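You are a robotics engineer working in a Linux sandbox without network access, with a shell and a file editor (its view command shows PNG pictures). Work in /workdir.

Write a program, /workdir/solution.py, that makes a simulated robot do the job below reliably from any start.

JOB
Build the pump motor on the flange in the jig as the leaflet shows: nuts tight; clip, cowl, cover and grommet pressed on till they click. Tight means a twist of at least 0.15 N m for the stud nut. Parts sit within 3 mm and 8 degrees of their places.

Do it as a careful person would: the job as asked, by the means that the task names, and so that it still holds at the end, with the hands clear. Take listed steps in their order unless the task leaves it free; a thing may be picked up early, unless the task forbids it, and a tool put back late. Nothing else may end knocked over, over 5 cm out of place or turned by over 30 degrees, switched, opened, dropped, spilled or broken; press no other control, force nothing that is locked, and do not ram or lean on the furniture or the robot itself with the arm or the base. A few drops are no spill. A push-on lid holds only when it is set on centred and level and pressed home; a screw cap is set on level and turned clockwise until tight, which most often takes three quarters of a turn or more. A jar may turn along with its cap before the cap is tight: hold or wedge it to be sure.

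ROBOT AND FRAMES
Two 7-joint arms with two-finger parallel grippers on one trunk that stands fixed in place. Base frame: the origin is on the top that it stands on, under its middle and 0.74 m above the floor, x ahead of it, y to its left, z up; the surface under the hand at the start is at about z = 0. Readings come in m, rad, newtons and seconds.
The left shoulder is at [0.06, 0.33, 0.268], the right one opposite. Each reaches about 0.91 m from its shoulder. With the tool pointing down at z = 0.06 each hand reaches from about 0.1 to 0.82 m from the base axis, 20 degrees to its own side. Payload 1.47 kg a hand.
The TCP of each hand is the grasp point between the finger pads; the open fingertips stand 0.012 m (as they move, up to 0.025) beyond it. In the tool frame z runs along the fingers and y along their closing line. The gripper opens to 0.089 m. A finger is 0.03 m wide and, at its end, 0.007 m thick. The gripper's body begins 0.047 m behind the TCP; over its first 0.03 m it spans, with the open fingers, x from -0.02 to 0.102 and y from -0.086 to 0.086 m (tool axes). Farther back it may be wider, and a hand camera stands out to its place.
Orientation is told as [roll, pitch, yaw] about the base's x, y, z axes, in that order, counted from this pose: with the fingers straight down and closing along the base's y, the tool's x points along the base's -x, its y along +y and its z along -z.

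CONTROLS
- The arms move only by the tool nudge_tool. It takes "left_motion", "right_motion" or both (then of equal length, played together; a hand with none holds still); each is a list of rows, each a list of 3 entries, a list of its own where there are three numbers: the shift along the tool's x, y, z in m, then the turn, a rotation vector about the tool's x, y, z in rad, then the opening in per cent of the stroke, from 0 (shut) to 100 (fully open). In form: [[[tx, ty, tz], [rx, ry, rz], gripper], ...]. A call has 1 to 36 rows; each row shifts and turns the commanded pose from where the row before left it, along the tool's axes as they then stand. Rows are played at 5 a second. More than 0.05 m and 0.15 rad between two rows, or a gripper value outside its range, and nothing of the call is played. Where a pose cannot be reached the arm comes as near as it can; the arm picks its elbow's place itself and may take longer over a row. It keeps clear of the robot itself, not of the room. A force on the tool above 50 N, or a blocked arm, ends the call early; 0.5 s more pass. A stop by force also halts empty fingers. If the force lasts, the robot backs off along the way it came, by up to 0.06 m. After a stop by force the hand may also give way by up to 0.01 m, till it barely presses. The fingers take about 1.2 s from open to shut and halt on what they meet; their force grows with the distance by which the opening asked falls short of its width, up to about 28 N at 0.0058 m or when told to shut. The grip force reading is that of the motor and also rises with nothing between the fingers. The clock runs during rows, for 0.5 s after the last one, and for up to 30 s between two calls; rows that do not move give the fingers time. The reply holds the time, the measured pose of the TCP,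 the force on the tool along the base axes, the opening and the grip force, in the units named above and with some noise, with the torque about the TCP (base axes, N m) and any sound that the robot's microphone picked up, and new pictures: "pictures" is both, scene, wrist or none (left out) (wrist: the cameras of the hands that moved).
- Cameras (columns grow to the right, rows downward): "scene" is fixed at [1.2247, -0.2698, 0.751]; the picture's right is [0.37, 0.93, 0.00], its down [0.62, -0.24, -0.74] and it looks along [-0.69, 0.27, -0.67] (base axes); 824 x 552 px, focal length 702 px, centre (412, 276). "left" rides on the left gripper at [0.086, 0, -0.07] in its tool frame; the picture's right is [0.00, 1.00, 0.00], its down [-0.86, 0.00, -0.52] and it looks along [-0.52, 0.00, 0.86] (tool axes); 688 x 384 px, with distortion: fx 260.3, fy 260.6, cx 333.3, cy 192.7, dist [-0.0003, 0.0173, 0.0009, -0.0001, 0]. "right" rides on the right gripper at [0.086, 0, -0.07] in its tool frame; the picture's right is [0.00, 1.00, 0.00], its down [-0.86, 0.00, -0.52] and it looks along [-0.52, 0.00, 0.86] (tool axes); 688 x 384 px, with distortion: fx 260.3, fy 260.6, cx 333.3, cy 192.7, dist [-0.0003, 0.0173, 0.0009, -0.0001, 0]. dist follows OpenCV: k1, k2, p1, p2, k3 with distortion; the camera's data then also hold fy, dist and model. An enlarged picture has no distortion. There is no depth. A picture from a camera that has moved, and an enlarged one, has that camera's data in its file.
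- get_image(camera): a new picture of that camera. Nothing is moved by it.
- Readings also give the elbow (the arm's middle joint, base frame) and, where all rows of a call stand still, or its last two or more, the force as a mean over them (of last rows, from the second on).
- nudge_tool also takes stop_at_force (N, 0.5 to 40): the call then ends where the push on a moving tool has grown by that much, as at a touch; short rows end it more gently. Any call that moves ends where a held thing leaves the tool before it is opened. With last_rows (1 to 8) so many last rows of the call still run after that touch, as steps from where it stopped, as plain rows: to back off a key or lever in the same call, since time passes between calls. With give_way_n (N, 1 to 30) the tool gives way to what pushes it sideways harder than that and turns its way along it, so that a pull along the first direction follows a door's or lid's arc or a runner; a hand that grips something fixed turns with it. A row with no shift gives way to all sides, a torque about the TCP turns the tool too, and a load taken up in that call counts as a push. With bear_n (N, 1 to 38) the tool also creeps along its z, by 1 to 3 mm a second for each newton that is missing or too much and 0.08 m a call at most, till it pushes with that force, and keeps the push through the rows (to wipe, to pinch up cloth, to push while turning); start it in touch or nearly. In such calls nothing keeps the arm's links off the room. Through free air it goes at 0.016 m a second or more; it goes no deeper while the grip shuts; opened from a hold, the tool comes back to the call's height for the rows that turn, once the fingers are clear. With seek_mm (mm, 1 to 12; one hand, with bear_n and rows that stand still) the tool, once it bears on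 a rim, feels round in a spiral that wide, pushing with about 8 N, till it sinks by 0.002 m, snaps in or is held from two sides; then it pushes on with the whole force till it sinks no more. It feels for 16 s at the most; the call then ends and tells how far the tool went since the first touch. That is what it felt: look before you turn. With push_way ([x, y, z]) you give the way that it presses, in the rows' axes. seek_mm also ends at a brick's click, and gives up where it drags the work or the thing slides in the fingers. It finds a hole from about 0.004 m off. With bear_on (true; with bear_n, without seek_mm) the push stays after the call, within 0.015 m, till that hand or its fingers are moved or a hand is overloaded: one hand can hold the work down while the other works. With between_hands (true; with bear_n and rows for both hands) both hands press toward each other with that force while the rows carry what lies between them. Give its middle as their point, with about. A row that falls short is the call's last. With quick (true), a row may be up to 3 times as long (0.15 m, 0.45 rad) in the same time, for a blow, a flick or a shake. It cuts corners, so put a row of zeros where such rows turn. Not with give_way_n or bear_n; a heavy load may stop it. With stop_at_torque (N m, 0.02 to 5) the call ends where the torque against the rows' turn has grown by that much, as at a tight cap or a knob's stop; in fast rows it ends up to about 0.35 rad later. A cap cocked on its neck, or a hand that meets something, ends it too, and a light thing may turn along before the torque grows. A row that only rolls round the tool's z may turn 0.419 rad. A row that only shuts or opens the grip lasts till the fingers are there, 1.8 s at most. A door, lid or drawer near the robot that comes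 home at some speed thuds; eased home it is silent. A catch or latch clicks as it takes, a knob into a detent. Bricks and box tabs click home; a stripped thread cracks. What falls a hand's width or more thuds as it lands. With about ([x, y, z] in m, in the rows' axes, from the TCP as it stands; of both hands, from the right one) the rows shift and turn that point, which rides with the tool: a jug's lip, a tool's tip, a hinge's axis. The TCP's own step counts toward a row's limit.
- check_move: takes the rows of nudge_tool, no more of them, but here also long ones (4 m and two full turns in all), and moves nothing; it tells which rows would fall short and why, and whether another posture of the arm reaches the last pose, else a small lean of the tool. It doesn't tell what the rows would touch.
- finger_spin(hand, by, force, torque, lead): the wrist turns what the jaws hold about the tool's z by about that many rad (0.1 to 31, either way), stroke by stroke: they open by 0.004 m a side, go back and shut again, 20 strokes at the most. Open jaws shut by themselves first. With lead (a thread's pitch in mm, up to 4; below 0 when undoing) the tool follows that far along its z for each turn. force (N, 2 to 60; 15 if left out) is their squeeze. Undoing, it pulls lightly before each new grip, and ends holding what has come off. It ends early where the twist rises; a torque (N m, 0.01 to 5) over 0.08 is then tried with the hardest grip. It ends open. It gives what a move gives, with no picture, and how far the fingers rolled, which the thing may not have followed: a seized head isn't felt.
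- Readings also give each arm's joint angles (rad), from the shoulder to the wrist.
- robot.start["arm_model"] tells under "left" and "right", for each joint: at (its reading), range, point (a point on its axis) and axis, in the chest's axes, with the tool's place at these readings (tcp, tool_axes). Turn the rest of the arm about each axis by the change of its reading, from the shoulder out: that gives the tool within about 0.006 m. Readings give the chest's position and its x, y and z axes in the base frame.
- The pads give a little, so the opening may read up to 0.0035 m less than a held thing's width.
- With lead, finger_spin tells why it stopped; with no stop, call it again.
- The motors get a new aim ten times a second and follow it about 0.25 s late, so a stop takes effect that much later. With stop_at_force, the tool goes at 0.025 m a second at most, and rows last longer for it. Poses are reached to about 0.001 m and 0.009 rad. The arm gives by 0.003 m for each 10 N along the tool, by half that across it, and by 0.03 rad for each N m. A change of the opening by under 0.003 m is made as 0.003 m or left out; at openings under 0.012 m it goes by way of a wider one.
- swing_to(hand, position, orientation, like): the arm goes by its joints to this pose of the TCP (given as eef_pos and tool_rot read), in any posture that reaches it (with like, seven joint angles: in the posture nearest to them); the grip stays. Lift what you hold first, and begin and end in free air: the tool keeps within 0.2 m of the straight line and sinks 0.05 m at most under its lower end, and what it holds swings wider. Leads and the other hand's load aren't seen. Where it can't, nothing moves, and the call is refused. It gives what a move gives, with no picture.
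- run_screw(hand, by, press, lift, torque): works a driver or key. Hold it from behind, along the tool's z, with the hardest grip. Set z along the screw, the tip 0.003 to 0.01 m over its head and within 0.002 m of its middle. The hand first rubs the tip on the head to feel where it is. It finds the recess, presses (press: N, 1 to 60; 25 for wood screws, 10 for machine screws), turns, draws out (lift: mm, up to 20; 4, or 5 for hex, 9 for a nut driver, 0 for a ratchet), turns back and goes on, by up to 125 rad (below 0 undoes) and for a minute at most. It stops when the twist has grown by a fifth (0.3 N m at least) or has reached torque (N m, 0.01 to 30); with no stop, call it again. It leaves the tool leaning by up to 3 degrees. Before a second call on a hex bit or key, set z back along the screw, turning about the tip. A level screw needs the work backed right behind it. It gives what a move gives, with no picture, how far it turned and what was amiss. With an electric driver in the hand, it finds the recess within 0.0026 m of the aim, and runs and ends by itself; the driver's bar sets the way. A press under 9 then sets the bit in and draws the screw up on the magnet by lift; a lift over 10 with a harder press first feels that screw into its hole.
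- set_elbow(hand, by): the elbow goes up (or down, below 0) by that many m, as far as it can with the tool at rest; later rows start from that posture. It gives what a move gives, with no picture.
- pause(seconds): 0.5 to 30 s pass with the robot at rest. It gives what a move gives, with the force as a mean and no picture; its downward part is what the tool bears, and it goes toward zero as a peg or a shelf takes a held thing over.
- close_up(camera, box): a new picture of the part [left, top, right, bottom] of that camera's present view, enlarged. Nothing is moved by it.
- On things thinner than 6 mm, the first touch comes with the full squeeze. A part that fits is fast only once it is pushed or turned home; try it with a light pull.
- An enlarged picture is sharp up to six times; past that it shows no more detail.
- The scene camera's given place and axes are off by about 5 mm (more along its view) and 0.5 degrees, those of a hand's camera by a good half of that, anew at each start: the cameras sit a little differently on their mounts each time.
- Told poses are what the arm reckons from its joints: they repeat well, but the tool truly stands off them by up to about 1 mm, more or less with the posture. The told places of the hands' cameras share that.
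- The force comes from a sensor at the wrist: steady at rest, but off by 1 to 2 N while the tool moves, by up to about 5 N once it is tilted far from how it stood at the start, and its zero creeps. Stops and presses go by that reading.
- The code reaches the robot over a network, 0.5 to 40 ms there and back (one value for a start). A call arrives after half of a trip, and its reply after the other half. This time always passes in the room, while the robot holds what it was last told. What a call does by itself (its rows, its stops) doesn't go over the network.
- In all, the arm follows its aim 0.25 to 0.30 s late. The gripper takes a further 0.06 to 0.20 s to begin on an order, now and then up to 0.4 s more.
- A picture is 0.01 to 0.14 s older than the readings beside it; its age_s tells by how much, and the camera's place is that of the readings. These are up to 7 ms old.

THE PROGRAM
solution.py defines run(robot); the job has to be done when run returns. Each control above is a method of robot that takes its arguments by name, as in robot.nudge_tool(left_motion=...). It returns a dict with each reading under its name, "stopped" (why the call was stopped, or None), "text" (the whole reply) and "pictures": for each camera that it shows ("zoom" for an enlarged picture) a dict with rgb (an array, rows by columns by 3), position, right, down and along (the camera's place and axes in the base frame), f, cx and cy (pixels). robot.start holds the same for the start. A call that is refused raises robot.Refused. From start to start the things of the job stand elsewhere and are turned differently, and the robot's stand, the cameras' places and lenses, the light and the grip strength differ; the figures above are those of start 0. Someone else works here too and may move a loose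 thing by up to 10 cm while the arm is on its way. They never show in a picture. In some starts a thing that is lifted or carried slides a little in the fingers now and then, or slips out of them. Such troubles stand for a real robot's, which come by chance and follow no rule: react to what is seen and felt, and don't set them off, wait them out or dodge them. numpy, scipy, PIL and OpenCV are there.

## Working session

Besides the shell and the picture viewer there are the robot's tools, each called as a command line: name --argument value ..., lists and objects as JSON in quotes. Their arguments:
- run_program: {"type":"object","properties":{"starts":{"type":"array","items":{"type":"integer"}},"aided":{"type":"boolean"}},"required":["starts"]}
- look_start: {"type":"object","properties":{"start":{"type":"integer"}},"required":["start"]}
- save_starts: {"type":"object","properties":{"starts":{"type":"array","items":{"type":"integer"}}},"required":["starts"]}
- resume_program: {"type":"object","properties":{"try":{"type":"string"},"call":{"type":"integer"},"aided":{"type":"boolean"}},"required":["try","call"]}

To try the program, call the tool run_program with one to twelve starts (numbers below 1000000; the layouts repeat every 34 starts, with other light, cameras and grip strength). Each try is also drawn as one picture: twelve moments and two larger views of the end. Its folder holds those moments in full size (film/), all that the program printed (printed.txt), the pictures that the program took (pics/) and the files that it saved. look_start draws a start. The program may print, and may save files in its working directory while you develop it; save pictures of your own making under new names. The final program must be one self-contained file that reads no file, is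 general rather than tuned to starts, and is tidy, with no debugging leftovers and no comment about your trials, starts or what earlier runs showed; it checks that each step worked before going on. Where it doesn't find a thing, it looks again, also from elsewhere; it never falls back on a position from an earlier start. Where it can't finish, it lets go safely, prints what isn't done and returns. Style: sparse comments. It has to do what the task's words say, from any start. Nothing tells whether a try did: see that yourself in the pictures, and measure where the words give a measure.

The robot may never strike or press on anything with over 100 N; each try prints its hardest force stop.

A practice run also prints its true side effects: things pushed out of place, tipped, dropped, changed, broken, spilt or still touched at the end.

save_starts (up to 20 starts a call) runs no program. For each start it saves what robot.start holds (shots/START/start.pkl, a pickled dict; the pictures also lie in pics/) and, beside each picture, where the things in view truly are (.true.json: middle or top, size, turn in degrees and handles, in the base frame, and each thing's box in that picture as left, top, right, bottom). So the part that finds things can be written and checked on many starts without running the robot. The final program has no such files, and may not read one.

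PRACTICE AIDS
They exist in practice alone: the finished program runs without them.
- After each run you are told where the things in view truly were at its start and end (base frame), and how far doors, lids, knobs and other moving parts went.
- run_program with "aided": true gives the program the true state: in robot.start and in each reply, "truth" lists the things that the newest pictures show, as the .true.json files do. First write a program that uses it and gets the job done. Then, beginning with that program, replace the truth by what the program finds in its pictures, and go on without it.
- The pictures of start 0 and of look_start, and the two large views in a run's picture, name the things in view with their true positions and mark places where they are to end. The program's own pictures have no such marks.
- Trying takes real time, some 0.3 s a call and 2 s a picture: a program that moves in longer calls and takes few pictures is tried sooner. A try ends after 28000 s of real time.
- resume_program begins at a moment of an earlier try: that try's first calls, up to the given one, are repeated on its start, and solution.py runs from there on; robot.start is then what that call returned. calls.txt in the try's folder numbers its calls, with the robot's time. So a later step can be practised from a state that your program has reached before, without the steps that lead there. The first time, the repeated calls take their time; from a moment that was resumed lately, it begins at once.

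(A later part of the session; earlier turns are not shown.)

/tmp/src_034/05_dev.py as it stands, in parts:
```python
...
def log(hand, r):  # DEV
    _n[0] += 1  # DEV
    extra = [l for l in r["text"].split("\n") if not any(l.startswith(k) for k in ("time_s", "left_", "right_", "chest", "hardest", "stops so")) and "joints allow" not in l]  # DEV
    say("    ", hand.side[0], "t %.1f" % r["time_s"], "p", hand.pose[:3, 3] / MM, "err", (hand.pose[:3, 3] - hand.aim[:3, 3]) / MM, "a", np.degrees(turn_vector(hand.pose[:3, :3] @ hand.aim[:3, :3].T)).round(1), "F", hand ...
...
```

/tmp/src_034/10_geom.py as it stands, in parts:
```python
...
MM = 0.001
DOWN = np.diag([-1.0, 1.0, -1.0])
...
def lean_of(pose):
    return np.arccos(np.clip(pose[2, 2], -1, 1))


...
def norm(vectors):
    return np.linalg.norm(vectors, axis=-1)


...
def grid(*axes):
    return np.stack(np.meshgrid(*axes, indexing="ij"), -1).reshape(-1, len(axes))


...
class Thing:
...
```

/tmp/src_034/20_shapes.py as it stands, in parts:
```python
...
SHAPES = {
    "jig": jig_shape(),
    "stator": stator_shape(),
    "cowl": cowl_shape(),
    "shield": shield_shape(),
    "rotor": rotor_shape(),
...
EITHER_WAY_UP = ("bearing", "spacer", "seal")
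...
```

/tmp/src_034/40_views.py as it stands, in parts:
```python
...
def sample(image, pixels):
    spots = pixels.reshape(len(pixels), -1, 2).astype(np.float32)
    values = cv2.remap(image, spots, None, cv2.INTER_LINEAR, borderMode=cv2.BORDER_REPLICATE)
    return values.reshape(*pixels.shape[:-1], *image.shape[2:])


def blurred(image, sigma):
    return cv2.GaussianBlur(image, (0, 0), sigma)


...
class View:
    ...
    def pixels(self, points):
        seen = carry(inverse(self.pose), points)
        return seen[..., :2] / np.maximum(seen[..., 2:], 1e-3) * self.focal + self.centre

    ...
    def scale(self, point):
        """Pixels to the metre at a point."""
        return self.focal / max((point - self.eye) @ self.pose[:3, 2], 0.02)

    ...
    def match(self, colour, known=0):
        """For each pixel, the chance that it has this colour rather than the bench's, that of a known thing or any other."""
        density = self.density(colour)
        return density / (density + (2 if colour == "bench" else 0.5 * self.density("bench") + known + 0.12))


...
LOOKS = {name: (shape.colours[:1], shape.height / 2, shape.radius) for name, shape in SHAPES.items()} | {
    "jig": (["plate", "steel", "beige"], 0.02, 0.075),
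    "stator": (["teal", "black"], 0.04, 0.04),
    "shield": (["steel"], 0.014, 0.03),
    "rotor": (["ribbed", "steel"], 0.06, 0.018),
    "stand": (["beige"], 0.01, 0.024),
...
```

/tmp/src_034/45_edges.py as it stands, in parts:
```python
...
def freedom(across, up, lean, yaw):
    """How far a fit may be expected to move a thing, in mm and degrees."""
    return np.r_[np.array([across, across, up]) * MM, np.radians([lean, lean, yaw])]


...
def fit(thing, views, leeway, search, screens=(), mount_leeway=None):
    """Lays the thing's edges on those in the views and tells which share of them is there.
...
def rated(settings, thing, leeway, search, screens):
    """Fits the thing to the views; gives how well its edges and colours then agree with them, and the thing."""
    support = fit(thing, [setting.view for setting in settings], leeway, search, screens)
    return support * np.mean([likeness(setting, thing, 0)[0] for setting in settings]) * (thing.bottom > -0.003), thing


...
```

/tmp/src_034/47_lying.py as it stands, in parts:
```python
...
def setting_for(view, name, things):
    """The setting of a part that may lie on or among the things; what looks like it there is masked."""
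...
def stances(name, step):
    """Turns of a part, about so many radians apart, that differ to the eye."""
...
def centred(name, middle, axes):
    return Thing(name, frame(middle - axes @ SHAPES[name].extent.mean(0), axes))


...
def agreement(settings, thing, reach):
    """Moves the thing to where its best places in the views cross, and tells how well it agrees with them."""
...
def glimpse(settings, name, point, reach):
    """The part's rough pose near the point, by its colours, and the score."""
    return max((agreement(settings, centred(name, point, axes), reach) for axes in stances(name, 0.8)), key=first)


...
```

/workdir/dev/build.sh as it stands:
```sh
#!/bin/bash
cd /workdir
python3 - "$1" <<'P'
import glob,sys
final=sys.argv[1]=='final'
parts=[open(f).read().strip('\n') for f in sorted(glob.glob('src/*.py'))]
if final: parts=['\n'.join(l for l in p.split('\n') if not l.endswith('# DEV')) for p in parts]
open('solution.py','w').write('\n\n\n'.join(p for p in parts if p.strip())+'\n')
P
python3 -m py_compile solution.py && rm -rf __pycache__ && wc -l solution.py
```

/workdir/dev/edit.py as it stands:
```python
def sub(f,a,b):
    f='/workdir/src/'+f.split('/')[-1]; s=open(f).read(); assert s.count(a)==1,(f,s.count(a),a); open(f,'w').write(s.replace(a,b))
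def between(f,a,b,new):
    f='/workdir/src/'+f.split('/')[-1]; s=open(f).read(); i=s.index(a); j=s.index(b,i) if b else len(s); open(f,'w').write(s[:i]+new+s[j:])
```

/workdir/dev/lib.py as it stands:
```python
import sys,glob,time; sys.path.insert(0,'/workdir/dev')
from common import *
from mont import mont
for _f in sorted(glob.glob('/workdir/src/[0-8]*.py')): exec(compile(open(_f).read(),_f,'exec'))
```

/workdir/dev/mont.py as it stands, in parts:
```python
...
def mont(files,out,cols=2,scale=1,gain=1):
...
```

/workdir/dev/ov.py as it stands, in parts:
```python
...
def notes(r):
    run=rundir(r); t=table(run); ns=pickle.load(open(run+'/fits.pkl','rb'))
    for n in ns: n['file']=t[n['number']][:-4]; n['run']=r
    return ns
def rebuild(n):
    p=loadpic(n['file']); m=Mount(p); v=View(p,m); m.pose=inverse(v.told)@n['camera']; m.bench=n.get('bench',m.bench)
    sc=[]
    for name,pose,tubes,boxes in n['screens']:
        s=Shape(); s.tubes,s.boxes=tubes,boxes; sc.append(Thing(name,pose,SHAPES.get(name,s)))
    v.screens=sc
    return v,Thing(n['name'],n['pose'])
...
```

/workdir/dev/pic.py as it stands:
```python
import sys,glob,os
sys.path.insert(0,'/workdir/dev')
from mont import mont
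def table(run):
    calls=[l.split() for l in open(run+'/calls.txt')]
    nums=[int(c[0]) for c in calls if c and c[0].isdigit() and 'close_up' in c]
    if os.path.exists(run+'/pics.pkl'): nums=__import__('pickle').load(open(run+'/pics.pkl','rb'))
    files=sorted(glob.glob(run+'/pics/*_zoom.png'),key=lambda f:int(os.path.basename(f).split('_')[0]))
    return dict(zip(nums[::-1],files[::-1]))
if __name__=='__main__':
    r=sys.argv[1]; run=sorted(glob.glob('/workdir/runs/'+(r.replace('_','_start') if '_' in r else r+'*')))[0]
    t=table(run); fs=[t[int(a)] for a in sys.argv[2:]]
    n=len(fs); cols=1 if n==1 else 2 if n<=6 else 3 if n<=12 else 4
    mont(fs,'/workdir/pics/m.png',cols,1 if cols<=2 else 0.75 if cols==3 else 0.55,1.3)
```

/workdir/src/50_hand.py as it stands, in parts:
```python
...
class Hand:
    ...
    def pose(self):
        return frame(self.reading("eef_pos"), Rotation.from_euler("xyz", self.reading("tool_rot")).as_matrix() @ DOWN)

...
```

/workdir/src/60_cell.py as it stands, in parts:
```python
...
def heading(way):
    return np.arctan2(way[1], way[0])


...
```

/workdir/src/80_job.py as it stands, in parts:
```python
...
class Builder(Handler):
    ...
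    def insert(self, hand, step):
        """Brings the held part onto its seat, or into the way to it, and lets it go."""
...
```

```bash
cd /workdir && sed -n 1,242p src/40_views.py; cat src/45_edges.py
```

```text
# ---------------------------------------------------------------- pictures

# Mean and spread of log(R/G), log(B/G) and log(G), each counted from the bench's.
COLOURS = {
    "bench": [(0, 0, 0, 0.05, 0.04, 0.13), (0, 0, -0.3, 0.08, 0.06, 0.35)],
    "black": [(0.22, 0.1, -1.15, 0.13, 0.11, 0.5)],
    "plate": [(0.22, 0.1, -1.1, 0.13, 0.11, 0.5)],
    "steel": [(0.23, 0.12, 0.15, 0.06, 0.06, 0.45), (0.14, 0.06, -0.5, 0.1, 0.08, 0.5)],
    "ribbed": [(0.15, 0.08, -0.7, 0.12, 0.09, 0.7)],
    "white": [(0.23, 0.1, 0.25, 0.06, 0.06, 0.45)],
    "grey": [(0.23, 0.12, -0.1, 0.06, 0.05, 0.3)],
    "beige": [(0.28, -0.06, 0.3, 0.06, 0.08, 0.35)],
    "paper": [(0.27, 0.03, 0.25, 0.05, 0.05, 0.25)],
    "brass": [(0.42, -0.7, -0.2, 0.13, 0.28, 0.55)],
    "orange": [(0.75, -0.2, 0.05, 0.25, 0.22, 0.3)],
    "copper": [(0.6, -0.05, -1.1, 0.4, 0.2, 0.5)],
    "red": [(1.3, 0.03, -0.85, 0.3, 0.15, 0.45)],
    "teal": [(-0.6, 0.02, -0.75, 0.28, 0.09, 0.55), (-0.16, 0.045, -0.05, 0.12, 0.03, 0.25)],
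    "green": [(-0.52, -0.3, -0.2, 0.2, 0.1, 0.35)],
    "blue": [(-0.2, 0.7, -0.7, 0.3, 0.25, 0.35)],
}


def sample(image, pixels):
    spots = pixels.reshape(len(pixels), -1, 2).astype(np.float32)
    values = cv2.remap(image, spots, None, cv2.INTER_LINEAR, borderMode=cv2.BORDER_REPLICATE)
    return values.reshape(*pixels.shape[:-1], *image.shape[2:])


def blurred(image, sigma):
    return cv2.GaussianBlur(image, (0, 0), sigma)


def grown(mask, by):
    return cv2.dilate(mask.astype(np.uint8), cv2.getStructuringElement(cv2.MORPH_ELLIPSE, (2 * by + 1,) * 2)) > 0


def picture_pose(picture):
    axes = np.c_[picture["right"], picture["down"], picture["along"]]
    return frame(picture["position"], turn(turn_vector(axes)))


class Mount:
    """How a camera truly sits against its told place, and how the bench looks to it."""

    def __init__(self, picture):
        self.pose = frame()
        self.learn_bench(picture["rgb"])

    def learn_bench(self, rgb):
        logs = np.log(rgb[::3, ::3].reshape(-1, 3) + 4.0)
        green = (np.abs(logs[:, 1] - logs[:, 0] - 0.3) < 0.15) & (logs[:, 1] - logs[:, 2] > 0.03)
        self.bench = np.median(logs[green], 0) if green.mean() > 0.03 else np.log([95.0, 121.0, 104.0])


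class View:
    def __init__(self, picture, mount):
        self.rgb, self.mount, self.told = picture["rgb"], mount, picture_pose(picture)
        self.focal, self.centre = picture["f"], np.array([picture["cx"], picture["cy"]]) - 0.5
        self.size = np.array(self.rgb.shape[1::-1])
        self.screens, self.balls, self.densities = [], np.zeros((0, 4)), {}

    @property
    def pose(self):
        return self.told @ self.mount.pose

    @property
    def eye(self):
        return self.pose[:3, 3]

    def pixels(self, points):
        seen = carry(inverse(self.pose), points)
        return seen[..., :2] / np.maximum(seen[..., 2:], 1e-3) * self.focal + self.centre

    def rays(self, pixels):
        flat = (pixels - self.centre) / self.focal
        return np.concatenate([flat, np.ones_like(flat[..., :1])], -1) @ self.pose[:3, :3].T

    def point(self, pixel, height):
        way = self.rays(pixel)
        return self.eye + way * (height - self.eye[2]) / way[..., 2:]

    def scale(self, point):
        """Pixels to the metre at a point."""
        return self.focal / max((point - self.eye) @ self.pose[:3, 2], 0.02)

    def inside(self, pixels, margin=0):
        return ((pixels >= margin) & (pixels <= self.size - 1 - margin)).all(-1)

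    def hits(self, thing, pixels):
        back = inverse(thing.pose)
        return thing.shape.cast(carry(back, self.eye), self.rays(pixels) @ back[:3, :3].T)

    def box(self, thing):
        corners = self.pixels(carry(thing.pose, grid(*thing.shape.extent.T)))
        return corners.min(0), corners.max(0)

    def may_hide(self, screen, thing):
        way, off = thing.middle - self.eye, screen.middle - self.eye
        return norm(off - way * np.clip(off @ way / (way @ way), 0, 1)) < screen.size + thing.size

    def render(self, things):
        """The depth and the colour that the things would show at every second pixel."""
        columns, rows = (np.arange(0.5, length, 2) for length in self.size)
        spots = grid(rows, columns)[:, ::-1]
        depth, colours = np.full(len(spots), np.inf), np.full(len(spots), "", object)
        for thing in things:
            low, high = self.box(thing)
            near = np.nonzero(((spots >= low) & (spots <= high)).all(1))[0]
            if len(near):
                hits = self.hits(thing, spots[near])
                front = hits.min(0) < depth[near]
                depth[near[front]] = hits.min(0)[front]
                colours[near[front]] = np.array(thing.shape.colours, object)[hits.argmin(0)[front]]
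        return depth.reshape(len(rows), -1), colours.reshape(len(rows), -1)

    def enlarged(self, image):
        return cv2.resize(image.astype(np.float32), tuple(self.size), interpolation=cv2.INTER_NEAREST)

    @cached_property
    def arms(self):
        mask = np.zeros(self.rgb.shape[:2], np.uint8)
        for ball, pixel in zip(self.balls, self.pixels(self.balls[:, :3])):
            way = ball[:3] - self.eye
            slant = way @ self.pose[:3, 2] / norm(way)
            if slant > 0.5:
                radius = (ball[3] + 0.006) * self.scale(ball[:3]) / slant
                cv2.circle(mask, tuple(int(x) for x in pixel), int(radius), 1, -1)
        return mask > 0

    @cached_property
    def robot(self):
        """Where the robot stands in the picture."""
        return self.arms | self.covered(self.screens, 5)

    def covered(self, things, margin):
        return grown(self.enlarged(np.isfinite(self.render(things)[0])), margin)

    @cached_property
    def tones(self):
        return blurred(np.sqrt(self.rgb.astype(np.float32) / 255), 0.8)

    @cached_property
    def tints(self):
        logs = np.log(blurred(self.rgb.astype(np.float32), 0.6) + 4) - self.mount.bench.astype(np.float32)
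        tints = np.dstack([logs[..., 0] - logs[..., 1], logs[..., 2] - logs[..., 1], logs[..., 1]])
        coarse = cv2.resize(tints, None, fx=0.125, fy=0.125, interpolation=cv2.INTER_AREA)
        drift = np.zeros_like(coarse)
        for spread, sigma in (((0.08, 0.07, 0.5), 25), ((0.06, 0.05, 0.25), 7)):
            weights = np.exp(-0.5 * (((coarse - drift) / np.float32(spread)) ** 2).sum(-1, keepdims=True))
            drift += blurred((coarse - drift) * weights, sigma) / (blurred(weights, sigma)[..., None] + 0.03)
        return tints - cv2.resize(drift, tuple(self.size))

    def density(self, colour):
        if colour not in self.densities:
            rows = np.float32(COLOURS[colour])
            fars = [cv2.transform(np.square((self.tints - row[:3]) / row[3:]), np.ones((1, 3))) for row in rows]
            self.densities[colour] = sum((1 + far / 12) ** -7.5 / (15.7 * row[3:].prod()) for far, row in zip(fars, rows)) / len(rows)
        return self.densities[colour]

    def match(self, colour, known=0):
        """For each pixel, the chance that it has this colour rather than the bench's, that of a known thing or any other."""
        density = self.density(colour)
        return density / (density + (2 if colour == "bench" else 0.5 * self.density("bench") + known + 0.12))


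# ---------------------------------------------------------------- finding things by colour and outline

class Setting:
    """A view with what is known to stand in front of a thing, and how well each pixel would do for its surroundings."""

    def __init__(self, view, masked, depth=None, known=0):
        self.view, self.masked, self.ground = view, masked, view.match("bench")
        self.depth = np.where(masked, 0, np.inf) if depth is None else depth
        self.match = lru_cache(lambda colour: view.match(colour, known))

    def paint(self, name):
        return np.max([self.match(colour) for colour in LOOKS[name][0]], 0)


def likeness(setting, thing, reach):
    """The best agreement with the picture within reach of the thing's place, and the pose that has it."""
    view = setting.view
    low, high = view.box(thing)
    step = int(max(np.ceil(np.sqrt((high - low).prod()) / 36), 1))
    if step > 60 or (high - low).min() < 4:
        return 0.0, thing.pose
    columns, rows = (np.arange(int(low[i]) - 3 * step, int(high[i]) + 4 * step, step) for i in (0, 1))
    spots = grid(rows, columns)[:, ::-1]
    hits = view.hits(thing, spots)
    body = np.isfinite(hits).any(0)
    halo = (grown(body.reshape(len(rows), -1), 3) & ~grown(body.reshape(len(rows), -1), 1)).ravel()
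    colours = np.array(thing.shape.colours, object)[hits.argmin(0)]
    depth = np.where(body, hits.min(0), hits.min()) - 0.002
    span = reach * view.scale(thing.middle)
    stride = int(max(span // 4, 1))
    shifts = grid(*[np.arange(-int(span / stride + 0.5), int(span / stride + 0.5) + 1) * stride] * 2)

    def total(image, chosen):
        pixels = spots[chosen] + shifts[:, None]
        x, y = np.clip(pixels, 0, view.size - 1).transpose(2, 0, 1)
        shown = view.inside(pixels) & (setting.depth[y, x] > depth[chosen])
        return (image[y, x] * shown).sum(1), shown.sum(1)

    sums = [total(setting.match(colour), body & (colours == colour)) for colour in set(colours[body]) - {None}]
    if not sums:
        return 0.0, thing.pose
    agree, shown = np.sum(sums, 0)
    ground, around = total(setting.ground, halo)
    hidden = (body & (colours != None)).sum() - shown
    scores = agree / (shown + 0.3 * hidden + 1e-6) * (0.3 + 0.7 * ground / (around + 0.15 * (halo.sum() - around) + 1e-6))
    best = scores.argmax()
    moved = view.point(view.pixels(thing.middle) + shifts[best], thing.middle[2]) - thing.middle
    return scores[best], shifted(thing.pose, moved)


def settle(setting, thing, reach):
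    """Tries an upright thing at the places within reach and in all turns."""
    name, period = thing.name, PERIODS.get(thing.name)
    yaws = np.arange(0, period, 0.27) if period else [0.0]
    score, pose = max((likeness(setting, Thing(name, level(*thing.place, yaw)), reach) for yaw in yaws), key=first)
    for share in (0.3, 0.1):
        yaws = np.array([-0.35, 0, 0.35]) * share if period else [0.0]
        score, pose = max((likeness(setting, Thing(name, pose @ level(yaw=yaw)), reach * share) for yaw in yaws), key=first)
    return score, Thing(name, pose)


# What stands out in a thing of several colours: these colours, at this height, over this radius.
LOOKS = {name: (shape.colours[:1], shape.height / 2, shape.radius) for name, shape in SHAPES.items()} | {
    "jig": (["plate", "steel", "beige"], 0.02, 0.075),
    "stator": (["teal", "black"], 0.04, 0.04),
    "shield": (["steel"], 0.014, 0.03),
    "rotor": (["ribbed", "steel"], 0.06, 0.018),
    "stand": (["beige"], 0.01, 0.024),
    "socket": (["beige"], 0.002, 0.018),
    "cover": (["black"], 0.012, 0.022),
    "capacitor": (["white", "blue", "black"], 0.02, 0.012),
    "connector": (["green"], 0.018, 0.011),
    "bearing": (["orange"], 0.008, 0.012),
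}


# ---------------------------------------------------------------- measuring things by their edges

def freedom(across, up, lean, yaw):
    """How far a fit may be expected to move a thing, in mm and degrees."""
    return np.r_[np.array([across, across, up]) * MM, np.radians([lean, lean, yaw])]


def shown_edges(view, thing, screens):
    """The edge points that the camera can see: in the thing's frame, as pixels, and their normals."""
    points, tangents = thing.shape.edges(carry(inverse(thing.pose), view.eye))
    spots = carry(thing.pose, points)
    pixels = view.pixels(spots)
    ways = unit(view.pixels(carry(thing.pose, points + 1e-4 * tangents)) - pixels)
    shown = view.inside(pixels, 4) & ~thing.shape.hides(thing.pose, view.eye, spots, 0.25 * MM)
    for screen in [*screens, *view.screens]:
        if screen is not thing and view.may_hide(screen, thing):
            shown &= ~screen.shape.hides(screen.pose, view.eye, spots, -0.2 * MM)
    shown[shown] = ~view.arms[pixels[shown, 1].astype(int), pixels[shown, 0].astype(int)]
    return points[shown], pixels[shown], ways[shown, ::-1] * (-1, 1)


def best_shift(view, pixels, normals, span):
    """The shift in the picture, up to span pixels, that lays the points on edges of their own slant."""
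    stride = max(span / 12, 1.0)
    image = blurred(view.tones, 0.6 * stride)
    shifts = grid(*[np.arange(-span, span + 0.1, stride)] * 2)
    keep = slice(None, None, max(len(pixels) // 160, 1))
    spots, across = pixels[keep, None] + shifts, stride * normals[keep, None]
    along = across[..., ::-1] * (-1, 1)
    step, slide = (norm(sample(image, spots + way) - sample(image, spots - way)) for way in (across, along))
    return shifts[(np.maximum(step - slide, 0) / (step + 0.025)).mean(0).argmax()], stride


def nearest_edges(view, pixels, normals, reach):
    """How far along its normal each point is from an edge of the picture, and that edge's strength."""
    offsets = np.arange(-reach - 1, reach + 1.01, 0.5)
    spots = pixels[:, None] + offsets[:, None] * normals[:, None]
    along = 2 * normals[:, None, ::-1] * (-1, 1)
    tones = sum(sample(view.tones, spots + side * along) for side in (-1, 0, 1)) / 3
    slope, offsets = norm(tones[:, 2:] - tones[:, :-2]), offsets[2:-2]
    left, middle, right = slope[:, :-2], slope[:, 1:-1], slope[:, 2:]
    merit = ((middle >= left) & (middle > right) & (middle > 0.005)) * np.sqrt(middle) * np.exp(-1.4 * (offsets / reach) ** 2)
    best = np.arange(len(merit)), merit.argmax(1)
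    finer = 0.25 * (left - right)[best] / np.minimum((left - 2 * middle + right)[best], -1e-9)
    found = merit[best] > 0
    return (offsets[best[1]] + finer) * found, middle[best] * found


def fit(thing, views, leeway, search, screens=(), mount_leeway=None):
    """Lays the thing's edges on those in the views and tells which share of them is there.

    With mount_leeway the place of the views' camera is fitted too."""
    mount = views[0].mount
    prior = np.r_[leeway, np.full(6, 1e-7) if mount_leeway is None else mount_leeway]
    moved, support = np.zeros(12), 0.0
    for stage, reach in enumerate((5, 5, 3, 2, 2)):
        rows = []
        for view in views:
            points, pixels, normals = shown_edges(view, thing, screens)
            if len(points) < 12:
                continue
            scale, shift, stride = view.scale(thing.middle), np.zeros(2), 1
            if stage == 0 and search * scale > 3:
                shift, stride = best_shift(view, pixels, normals, search * scale)
            offsets, strength = nearest_edges(view, pixels + shift, normals, max(reach, 1.5 * stride))
            seen = carry(inverse(view.pose) @ thing.pose, points)
            slope = np.c_[normals, -(normals * seen[:, :2]).sum(1) / seen[:, 2]] * view.focal / seen[:, 2:]
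            own, levers = slope @ view.pose[:3, :3].T, points @ thing.pose[:3, :3].T
            noise = np.hypot(0.35, 0.04 * MM * scale)
            rows.append(np.c_[own, np.cross(levers, own), -slope, np.cross(slope, seen), offsets + normals @ shift,
                              strength, np.full((len(points), 2), (noise, 20 / len(points)))])
        if not rows:
            return 0.0
        rows = np.vstack(rows)
        slopes, (offsets, strength, noise, share) = rows[:, :12] * prior, rows[:, 12:].T
        step = np.zeros(12)
        for i in range(8):
            width = 1e3 if stage == i == 0 else noise * reach * (4 if stage == 0 and i < 3 else 0.7)
            weights = share * strength / (strength + 0.02) / noise ** 2 / (1 + ((offsets - slopes @ step) / width) ** 2) ** 2
            step = np.linalg.solve(slopes.T @ (slopes * weights[:, None]) + np.eye(12), slopes.T @ (weights * offsets) - moved)
        moved += step
        shift, swing, seat = np.split(step * prior, (3, 6))
        thing.pose, mount.pose = frame(thing.place + shift, turn(swing) @ thing.pose[:3, :3]), stepped(mount.pose, seat)
        close = np.abs(offsets - slopes @ step) < 2.2 * noise
        support = np.average(close * strength ** 2 / (strength ** 2 + 0.012 ** 2), weights=share)
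    return support


def rated(settings, thing, leeway, search, screens):
    """Fits the thing to the views; gives how well its edges and colours then agree with them, and the thing."""
    support = fit(thing, [setting.view for setting in settings], leeway, search, screens)
    return support * np.mean([likeness(setting, thing, 0)[0] for setting in settings]) * (thing.bottom > -0.003), thing


def best_rated(settings, found, leeway, screens):
    """The best of the rated things, tried again in turns about its own axis, which round edges do not tell apart."""
    score, thing = max(found, key=first)
    period = PERIODS.get(thing.name)
    for yaws in (np.linspace(-0.28, 0.28, 8), np.arange(np.pi / 2, period - 1, np.pi / 2)) if period and score > 0.08 else []:
        turned = [rated(settings, Thing(thing.name, thing.pose @ level(yaw=yaw)), leeway, 0, screens) for yaw in yaws]
        score, thing = max([(score, thing), *turned], key=first)
    return score, thing
```

```bash
cd /workdir && python3 - <<'E'
import sys; sys.path.insert(0,'/workdir/dev')
from ov import *
for n in notes('035_48'):
    if n['tag']=='examine' and n['number']<100: print(n['number'],n['support'],len(n['hints']))
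E
python3 dev/ov.py 035_48 84 85 86 87 88 89 
```

```text
85 0.1328950939805962 2
87 0.1328950939805962 2
89 0.1328950939805962 2
92 0.10265765804383091 0
94 0.10265765804383091 0
96 0.10265765804383091 0
```

View /workdir/pics/m.png

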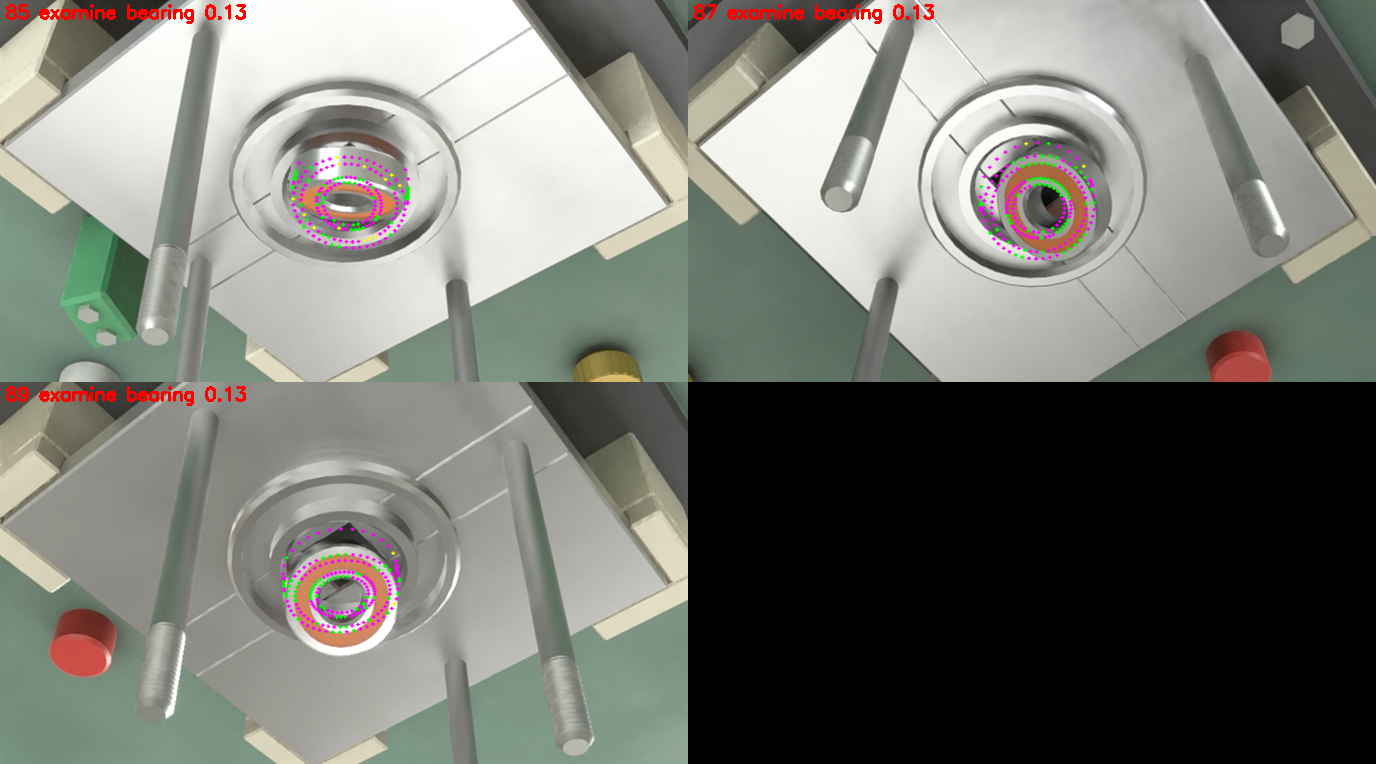

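```bash
cd /workdir && cat > /tmp/d1.py <<'E'
import sys; sys.path.insert(0,'/workdir/dev')
from ov import *
np.set_printoptions(suppress=True,precision=1)
for nums in ((85,87,89),(92,94,96)):
    g=[n for n in notes('035_48') if n['tag']=='examine' and n['number'] in nums]; n=g[0]; vs=[rebuild(x)[0] for x in g]
    for v in vs: v.screens=[s for s in v.screens if s.name in('gripper','mast')]
    things=[Thing(a,b) for a,b in n['things']]; name='bearing'; point=n['point']
    settings=[setting_for(v,name,things) for v in vs]; size=SHAPES[name].size
    show=lambda s,t: print('   %.2f'%s,t.middle/MM,'lean %.0f way %.0f'%(np.degrees(lean_of(t.pose)),np.degrees(heading(t.pose[:2,2]))))
    for reach in (0.012+.4*size,.004+.2*size):
        s,t=glimpse(settings,name,point,reach); point=t.middle; show(s,t)
    found=sorted([agreement(settings,centred(name,point,axes),.002+.15*size) for axes in stances(name,.4)],key=first,reverse=True)
    print('found')
    for s,t in found[:10]:
        show(s,t); fit(t,vs,freedom(2,2,10,10),.002,things); print('       ->',end=''); show(*rated(settings,t,freedom(2,2,4,4),0,things))
    if nums[0]==85:
        ims=[]
        for s in settings:
            ims+=[s.view.rgb[:,:,::-1].copy(),(255*np.dstack([s.match('steel'),s.ground*.5,s.match('orange')])).astype(np.uint8)]
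        mont(ims,'/workdir/pics/m.png',2,.7)
E
python3 /tmp/d1.py
```

```text
   0.45 [398.6 -93.6  70.8] lean 90 way 0
   0.45 [401.2 -97.7  74. ] lean 90 way 0
found
   0.44 [403.4 -97.3  71.4] lean 90 way 0
       ->   0.06 [403.9 -98.5  75.8] lean 87 way -4
   0.44 [403.4 -97.3  71.4] lean 90 way 180
       ->   0.09 [401.5 -96.7  71.3] lean 92 way -179
   0.42 [398.4 -97.5  75. ] lean 68 way 168
       ->   0.07 [397.1 -97.3  73.4] lean 70 way 166
   0.42 [403.3 -96.2  73.1] lean 68 way -144
       ->   0.07 [404.9 -95.7  71.2] lean 74 way -147
   0.42 [401.4 -95.4  70.9] lean 90 way 23
       ->   0.07 [402.8 -96.4  71.8] lean 91 way 22
   0.42 [401.4 -95.4  70.9] lean 90 way -158
       ->   0.09 [401.7 -97.   73.2] lean 87 way -166
   0.41 [398.4 -97.4  74.5] lean 68 way 144
       ->   0.08 [400.2 -98.1  73.3] lean 68 way 144
   0.41 [403.4 -97.2  72. ] lean 68 way 0
       ->   0.05 [401.5 -98.9  72. ] lean 68 way 0
   0.41 [399.2 -95.9  72.2] lean 68 way -168
       ->   0.08 [399.1 -95.1  71.7] lean 74 way -173
   0.40 [401.2 -98.5  73.9] lean 68 way 24
       ->   0.05 [ 401.  -100.3   78.1] lean 67 way 24
   0.48 [ 391.8 -103.3   62.8] lean 45 way 60
   0.48 [ 391.7 -102.2   64.3] lean 45 way 60
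found
   0.47 [389.1 -97.9  70.5] lean 68 way 72
       ->   0.09 [387.  -97.6  68.7] lean 67 way 68
   0.47 [ 390.9 -100.6   68.7] lean 68 way 120
       ->   0.09 [ 389.4 -101.3   65.3] lean 63 way 123
   0.47 [390.  -97.9  70.2] lean 68 way 96
       ->   0.08 [389.3 -97.3  70.3] lean 67 way 94
   0.45 [391.3 -98.9  66.1] lean 45 way 65
       ->   0.06 [ 390.1 -100.2   62.8] lean 45 way 60
   0.44 [389.9 -98.1  70.6] lean 90 way 90
       ->   0.07 [389.7 -98.5  68.4] lean 89 way 98
   0.44 [389.9 -98.1  70.6] lean 90 way -90
       ->   0.07 [390.  -97.6  67.7] lean 90 way -83
   0.44 [ 390.4 -100.5   67.5] lean 45 way 131
       ->   0.09 [ 390.  -100.3   65. ] lean 43 way 125
   0.44 [ 391.5 -100.7   65.1] lean 45 way 33
       ->   0.08 [ 390.6 -100.9   62.8] lean 49 way 32
   0.43 [ 391.3 -101.2   63.5] lean 23 way 60
       ->   0.07 [ 389.2 -102.3   61. ] lean 26 way 54
   0.43 [ 396.3 -104.5   65.6] lean 90 way 158
       ->   0.08 [ 395.  -105.2   62. ] lean 92 way 160
```

View /workdir/pics/m.png

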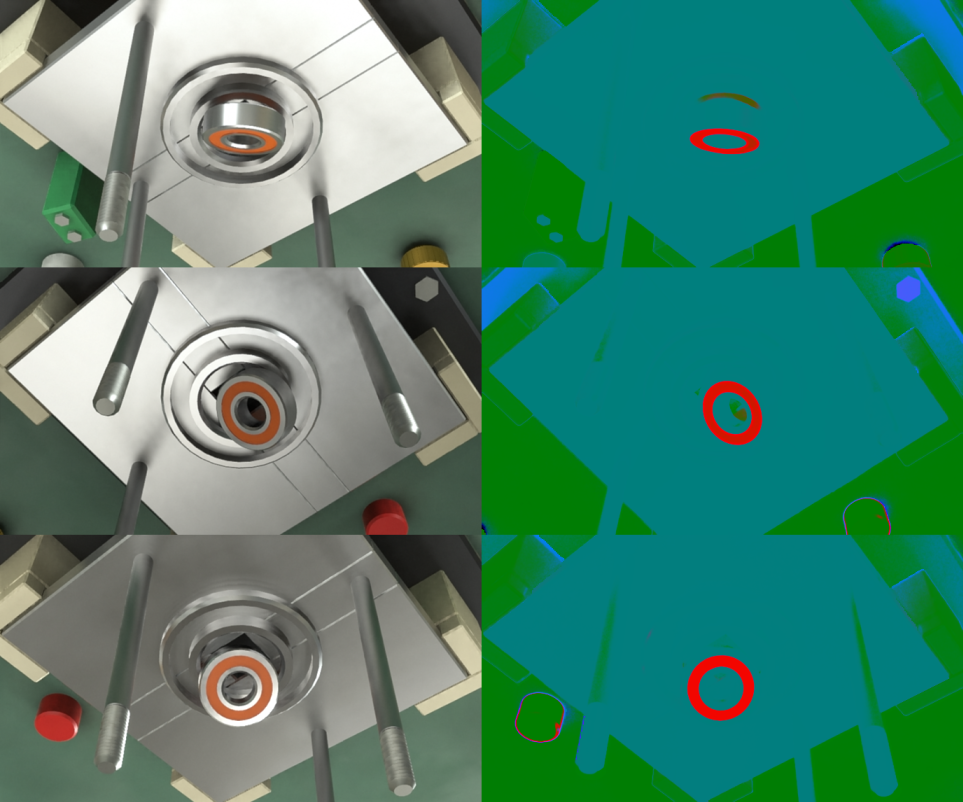

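```bash
cd /workdir && sed -n 121,147p src/20_shapes.py && cat > /tmp/e.py <<'E'
import sys; sys.path.insert(0,'/workdir/dev')
from edit import *
f='47_lying.py'
between(f,'def identify(','    trials += sorted((Thing(name, pose) for pose in hints)','''def blot(settings, name, point, reach):
    """The place near the point where the part's colours stand out most in all the views."""
    points, total = point + grid(*[np.linspace(-reach, reach, 31)] * 3), 0
    for setting in settings:
        paint = blurred(np.maximum(setting.paint(name) - 0.5, 0), 0.6 * LOOKS[name][2] * setting.view.scale(point))
        total += np.log(sample(paint, setting.view.pixels(points)) + 0.01)
    return points[np.argmax(total - norm(points - point))]


def candidates(settings, name, point):
    """The likeliest poses of the part with its middle at about this point."""
    found = [agreement(settings, centred(name, point, axes), 0.003 + 0.15 * SHAPES[name].size) for axes in stances(name, 0.4)]
    trials = [thing for _, thing in sorted(found, key=first, reverse=True)[:8]]
    trials += [centred(name, thing.middle, thing.pose[:3, :3] @ DOWN) for thing in trials[:4] if name not in EITHER_WAY_UP]
    return trials + [max((item for item in found if item[1].pose[2, 2] * side > 0.99), key=first, default=found[0])[1] for side in (1, -1)]


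def identify(views, name, point, things, hints=()):
    """The pose in which a part near the point, or at one of the hinted poses, agrees best with the views, and the score."""
    settings, size = [setting_for(view, name, things) for view in views], SHAPES[name].size
    trials = candidates(settings, name, blot(settings, name, point, 0.03))
    for reach in (0.012 + 0.4 * size, 0.004 + 0.2 * size):
        point = glimpse(settings, name, point, reach)[1].middle
    trials += candidates(settings, name, point)
''')
E
python3 /tmp/e.py; dev/build.sh; (python3 dev/s7.py all 3 035_48 035_17 035_18 035_34 035_44 > /tmp/a.txt 2>&1 &); python3 dev/s7.py all 9 035_19 035_37 ; sleep 20; cat /tmp/a.txt; ls dev
```

```text
SHAPES = {
    "jig": jig_shape(),
    "stator": stator_shape(),
    "cowl": cowl_shape(),
    "shield": shield_shape(),
    "rotor": rotor_shape(),
    "stand": holder_shape((48, 48), 7, 14, 5.4, 34),
    "fan": fan_shape(),
    "cover": cover_shape(),
    "socket": holder_shape((44, 32), 2, 9, 4.5, 8.2),
    "capacitor": capacitor_shape(),
    "connector": connector_shape(),
    "bearing": bearing_shape(),
    "nut": nut_shape(),
    "clip": cap_shape(9, 0, 11, 8.1, 12, "red").ring(5.95, 0, count=32),
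    "seal": ring_shape(10, 5.85, 0, 8, "black"),
    "spacer": ring_shape(9, 5.9, 0, 8, "brass"),
    "grommet": cap_shape(9, 5, 13, 6.1, 16.2, "grey").tube(4.6, 0, 0, 6, "grey").ring(3.8, 0, count=24).drum(4.6, 1, 5, count=4),
}
COUNTS = dict.fromkeys(SHAPES, 1) | {"bearing": 2, "nut": 3}
EITHER_WAY_UP = ("bearing", "spacer", "seal")
PERIODS = {"jig": np.pi / 2, "stator": 2 * np.pi, "shield": 2 * np.pi,
           "stand": np.pi / 2, "socket": np.pi, "cover": np.pi, "connector": np.pi}


2420 solution.py
035_19 142 stator [269 141  41] was 0.67 now 0.67 [278 149  30] lean 0 moved 0 pen 21 bot 0 51s
035_19 339 nut [305  -2   6] was 0.55 now 0.55 [310  -1   7] lean 1 moved 0 pen 70 bot 0 5s
035_19 654 connector [365 -46   8] was 0.59 now 0.59 [364 -48   7] lean 90 moved 0 pen 46 bot 1 25s
035_19 684 connector [340 -42   6] was 0.70 now 0.70 [342 -41   7] lean 90 moved 0 pen 64 bot 1 24s
035_37 196 bearing [540 -70   6] was 0.28 now 0.28 [539 -69   4] lean 0 moved 0 pen 49 bot -0 4s
035_37 439 nut [710 -14   8] was 0.57 now 0.59 [711 -13   7] lean 1 moved 0 pen 85 bot -0 4s
035_37 554 fan [360  83   5] was 0.52 now 0.52 [358  81   6] lean 0 moved 0 pen 32 bot 0 6s
035_37 718 connector [596 -91   9] was 0.55 now 0.55 [598 -87  19] lean 0 moved 0 pen 48 bot 0 22s
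035_37 778 capacitor [ 443 -183    7] was 0.51 now 0.51 [ 446 -177   19] lean 0 moved 0 pen 42 bot 0 5s
035_48 89 bearing [ 389 -106   48] was 0.13 now 0.36 [ 389 -111   50] lean 28 moved 4 pen -1 bot 41 4s
035_48 96 bearing [ 391 -114   48] was 0.10 now 0.39 [ 389 -111   51] lean 29 moved 23 pen -1 bot 41 4s
035_48 110 bearing [ 255 -614    2] was 0.02 now 0.01 [ 231 -603    6] lean 6 moved 9 pen 192 bot 1 3s
035_17 438 nut [ 184 -317    7] was 0.44 now 0.45 [ 184 -320    8] lean 1 moved 0 pen 47 bot 1 5s
035_17 539 seal [ 389 -176  130] was 0.36 now 0.36 [ 389 -176  125] lean 2 moved 0 pen 4 bot 121 5s
035_18 609 cowl [649  32  20] was 0.48 now 0.48 [651  31  23] lean 0 moved 0 pen 46 bot 0 5s
035_34 455 seal [111 190   8] was 0.48 now 0.72 [110 195   4] lean 0 moved 0 pen 176 bot 0 3s
035_34 471 seal [129 226   6] was 0.61 now 0.57 [132 230   4] lean 0 moved 0 pen 153 bot 0 3s
035_44 289 shield [356  35   8] was 0.62 now 0.61 [353  36  10] lean 0 moved 0 pen 4 bot 0 37s
035_44 454 nut [157  -5   8] was 0.37 now 0.37 [156  -6   7] lean 1 moved 0 pen 74 bot -0 4s
build.sh
col.py
common.py
d7.py
edit.py
exp_base.py
exp_box.py
exp_col.py
exp_drop.py
exp_wall.py
f1.py
f2.py
f3.py
f4.py
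f5.py
f6.py
fake.py
g1.py
g2.py
g3.py
g4.py
h1.py
h2.py
h3.py
lg.sh
lib.py
mon.sh
mont.py
ov.py
p1.json
p2.json
pic.py
resume.pkl
room.pkl
s1.py
s2.py
s3.py
s4.py
s5.py
s6.py
s7.py
s8.py
shapefit.py
src_v1
src_v2
t1.py
t10.py
t11.py
t2.py
t3.py
t4.py
t5.py
t6.py
t7.py
t8.py
t9.py
x.sh
```

```bash
cd /workdir && python3 dev/ov.py 035_37 192 193 194 195 196; cat dev/exp_drop.py; cat dev/x.sh
```

```text
def run(robot):
    import pickle
    cell = Cell(robot)
    views = cell.first_look()
    for hand in sorted(cell.hands, key=lambda hand: -norm(hand.arm.shoulder - cell.jig.place)):
        views += cell.calibrate(hand); cell.map_furniture(views)
    say("survey", cell.survey(), cell.missing(), loud=True)
    b = Builder(cell); flip = cell.jig.place[0] > 0.45
    eye = np.array(robot.start["pictures"]["scene"]["position"])
    names = ["fan", "shield", "cowl", "cover", "nut", "clip", "seal", "spacer", "bearing", "grommet", "connector", "capacitor", "rotor", "stator", "nut", "bearing"]
    done = []
    for k, name in enumerate(names):
        try:
            part = next(p for p in cell.loose if p.name == name and p not in done); done.append(part)
            opts = []
            for tilt in ((-0.5, -0.26, 0, .26, .52, .78) if flip else (0, 0.26, .52, .78)):
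                for hand in cell.ready():
                    with cell.other_parked(hand, part.place):
                        opts += [o for g in GRIPS[name] for o in pick_options(cell, hand, part, g, upright_holds(g, tilt))]
                if opts: break
            r = best(opts); hand = r.hand
            say("EXP", name, hand.side, tilt)
            b.take(r, part)
            if not flip and k < 14:
                for dyaw, t in ((0, 1.75), (0.5, 1.5)):
                    at = np.array([0.55, 0.1 if hand.side == "left" else -0.05, 0.40])
                    j, good = hand.postures([tool_pose(at, heading(eye - at) + dyaw, t)])
                    if good[0]:
                        hand.travel(j[0]); v = cell.look(None, part.middle, part.size + 0.008); note("under", v, part, 0, [Thing("gripper", hand.pose, gripper_shape(hand.opening))])
            spots = free_spots(cell, hand, part)
            if k >= 14 or flip and name in ("clip", "seal", "grommet", "capacitor"): spots = [cell.jig.place + (0.02 * np.cos(k), 0.02 * np.sin(k), 0.08)] + spots
            for s in spots:
                poses = [tool_pose(s + (0, 0, 0.125), a, 1.7 if flip else 1.45) for a in ALL_ROUND]
                j, good = hand.postures(poses)
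                good &= hand.room(j) > 0.005
                if good.any():
                    hand.travel(j[good][np.argmax(hand.arm.slack(j[good]))]); break
            else:
                say("no drop pose")
            hand.held = None; hand.grip(0.085); robot.pause(seconds=1.0); _n[0] += 1
            part.pose = level(*part.middle[:2]); say("dropped", name, part.place / MM)
            hand.rise(0.08)
        except (Trouble, StopIteration) as e:
            say("TROUBLE", name, e, loud=True)
            try: b.recover()
            except Trouble: pass
    SHOTS = []
    class Spy:
        Refused = robot.Refused; start = robot.start
        def __getattr__(s, k):
            def f(**kw):
                r = getattr(robot, k)(**kw); s.last = r; return r
            return f
    spy = cell.robot = Spy()
    cell.loose = []; seen = {}
    def shoot(hand, zoom):
        v = cell.look(hand); tr = spy.last.get("truth", []); tr = tr.get("things", []) if isinstance(tr, dict) else tr; tr = [t for t in tr if "centre" in t or "middle" in t]
        SHOTS.append(dict(kind="wide", number=v.number, camera=v.pose, bench=v.mount.bench, balls=v.balls, tool=v.tool, truth=tr, jig=cell.jig.pose, furniture=[t.pose for t in cell.furniture]))
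        for t in tr:
            m = np.array(t.get("centre", t.get("middle"))); seen[(t["name"], round(m[0], 2), round(m[1], 2))] = t
            if zoom and v.inside(v.pixels(m), 10) and not v.robot[tuple(v.pixels(m)[::-1].astype(int))]:
                w = cell.look(hand, m, max(t["size"]) * 0.75 + 0.012)
                SHOTS.append(dict(kind="zoom", number=w.number, camera=w.pose, bench=w.mount.bench, balls=w.balls, tool=w.tool, thing=t))
        pickle.dump(SHOTS, open("shots.pkl", "wb"))
    hand = cell.active; cell.activate(hand)
    for radius in (0.0, 0.22):
        turns = np.arange(0.5, 2 * np.pi, np.pi / 2) + heading(cell.jig.place - hand.arm.shoulder) + radius * 3
        for _ in cell.visit(hand, [tool_pose(cell.jig.place + (radius * np.cos(a), radius * np.sin(a), 0.3 - radius / 5), a + np.pi) for a in turns]):
            shoot(hand, True)
    shoot(None, False)
    for t in list(seen.values()):
        m = np.array(t.get("centre", t.get("middle")))
        poses = [tool_pose(m * (1, 1, 0) + (0, 0, 0.16), heading(m - hand.arm.shoulder) + a) @ frame((-0.03, 0, 0)) for a in (0.8, -0.8)]
        for _ in cell.visit(hand, poses):
            w = cell.look(hand, m, max(t["size"]) * 0.75 + 0.008)
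            SHOTS.append(dict(kind="near", number=w.number, camera=w.pose, bench=w.mount.bench, balls=w.balls, tool=w.tool, thing=t))
    pickle.dump(SHOTS, open("shots.pkl", "wb"))
#!/bin/bash
# x.sh run state experiment.py : builds solution.py with the experiment's run()
cd /workdir; dev/build.sh >/dev/null; cp runs/$( [[ $1 == *_* ]] && echo ${1/_/_start} || echo "$1*" )/state$2.pkl dev/resume.pkl
[ -n "$3" ] && cat $3 >> solution.py
python3 -m py_compile solution.py && rm -rf __pycache__
```

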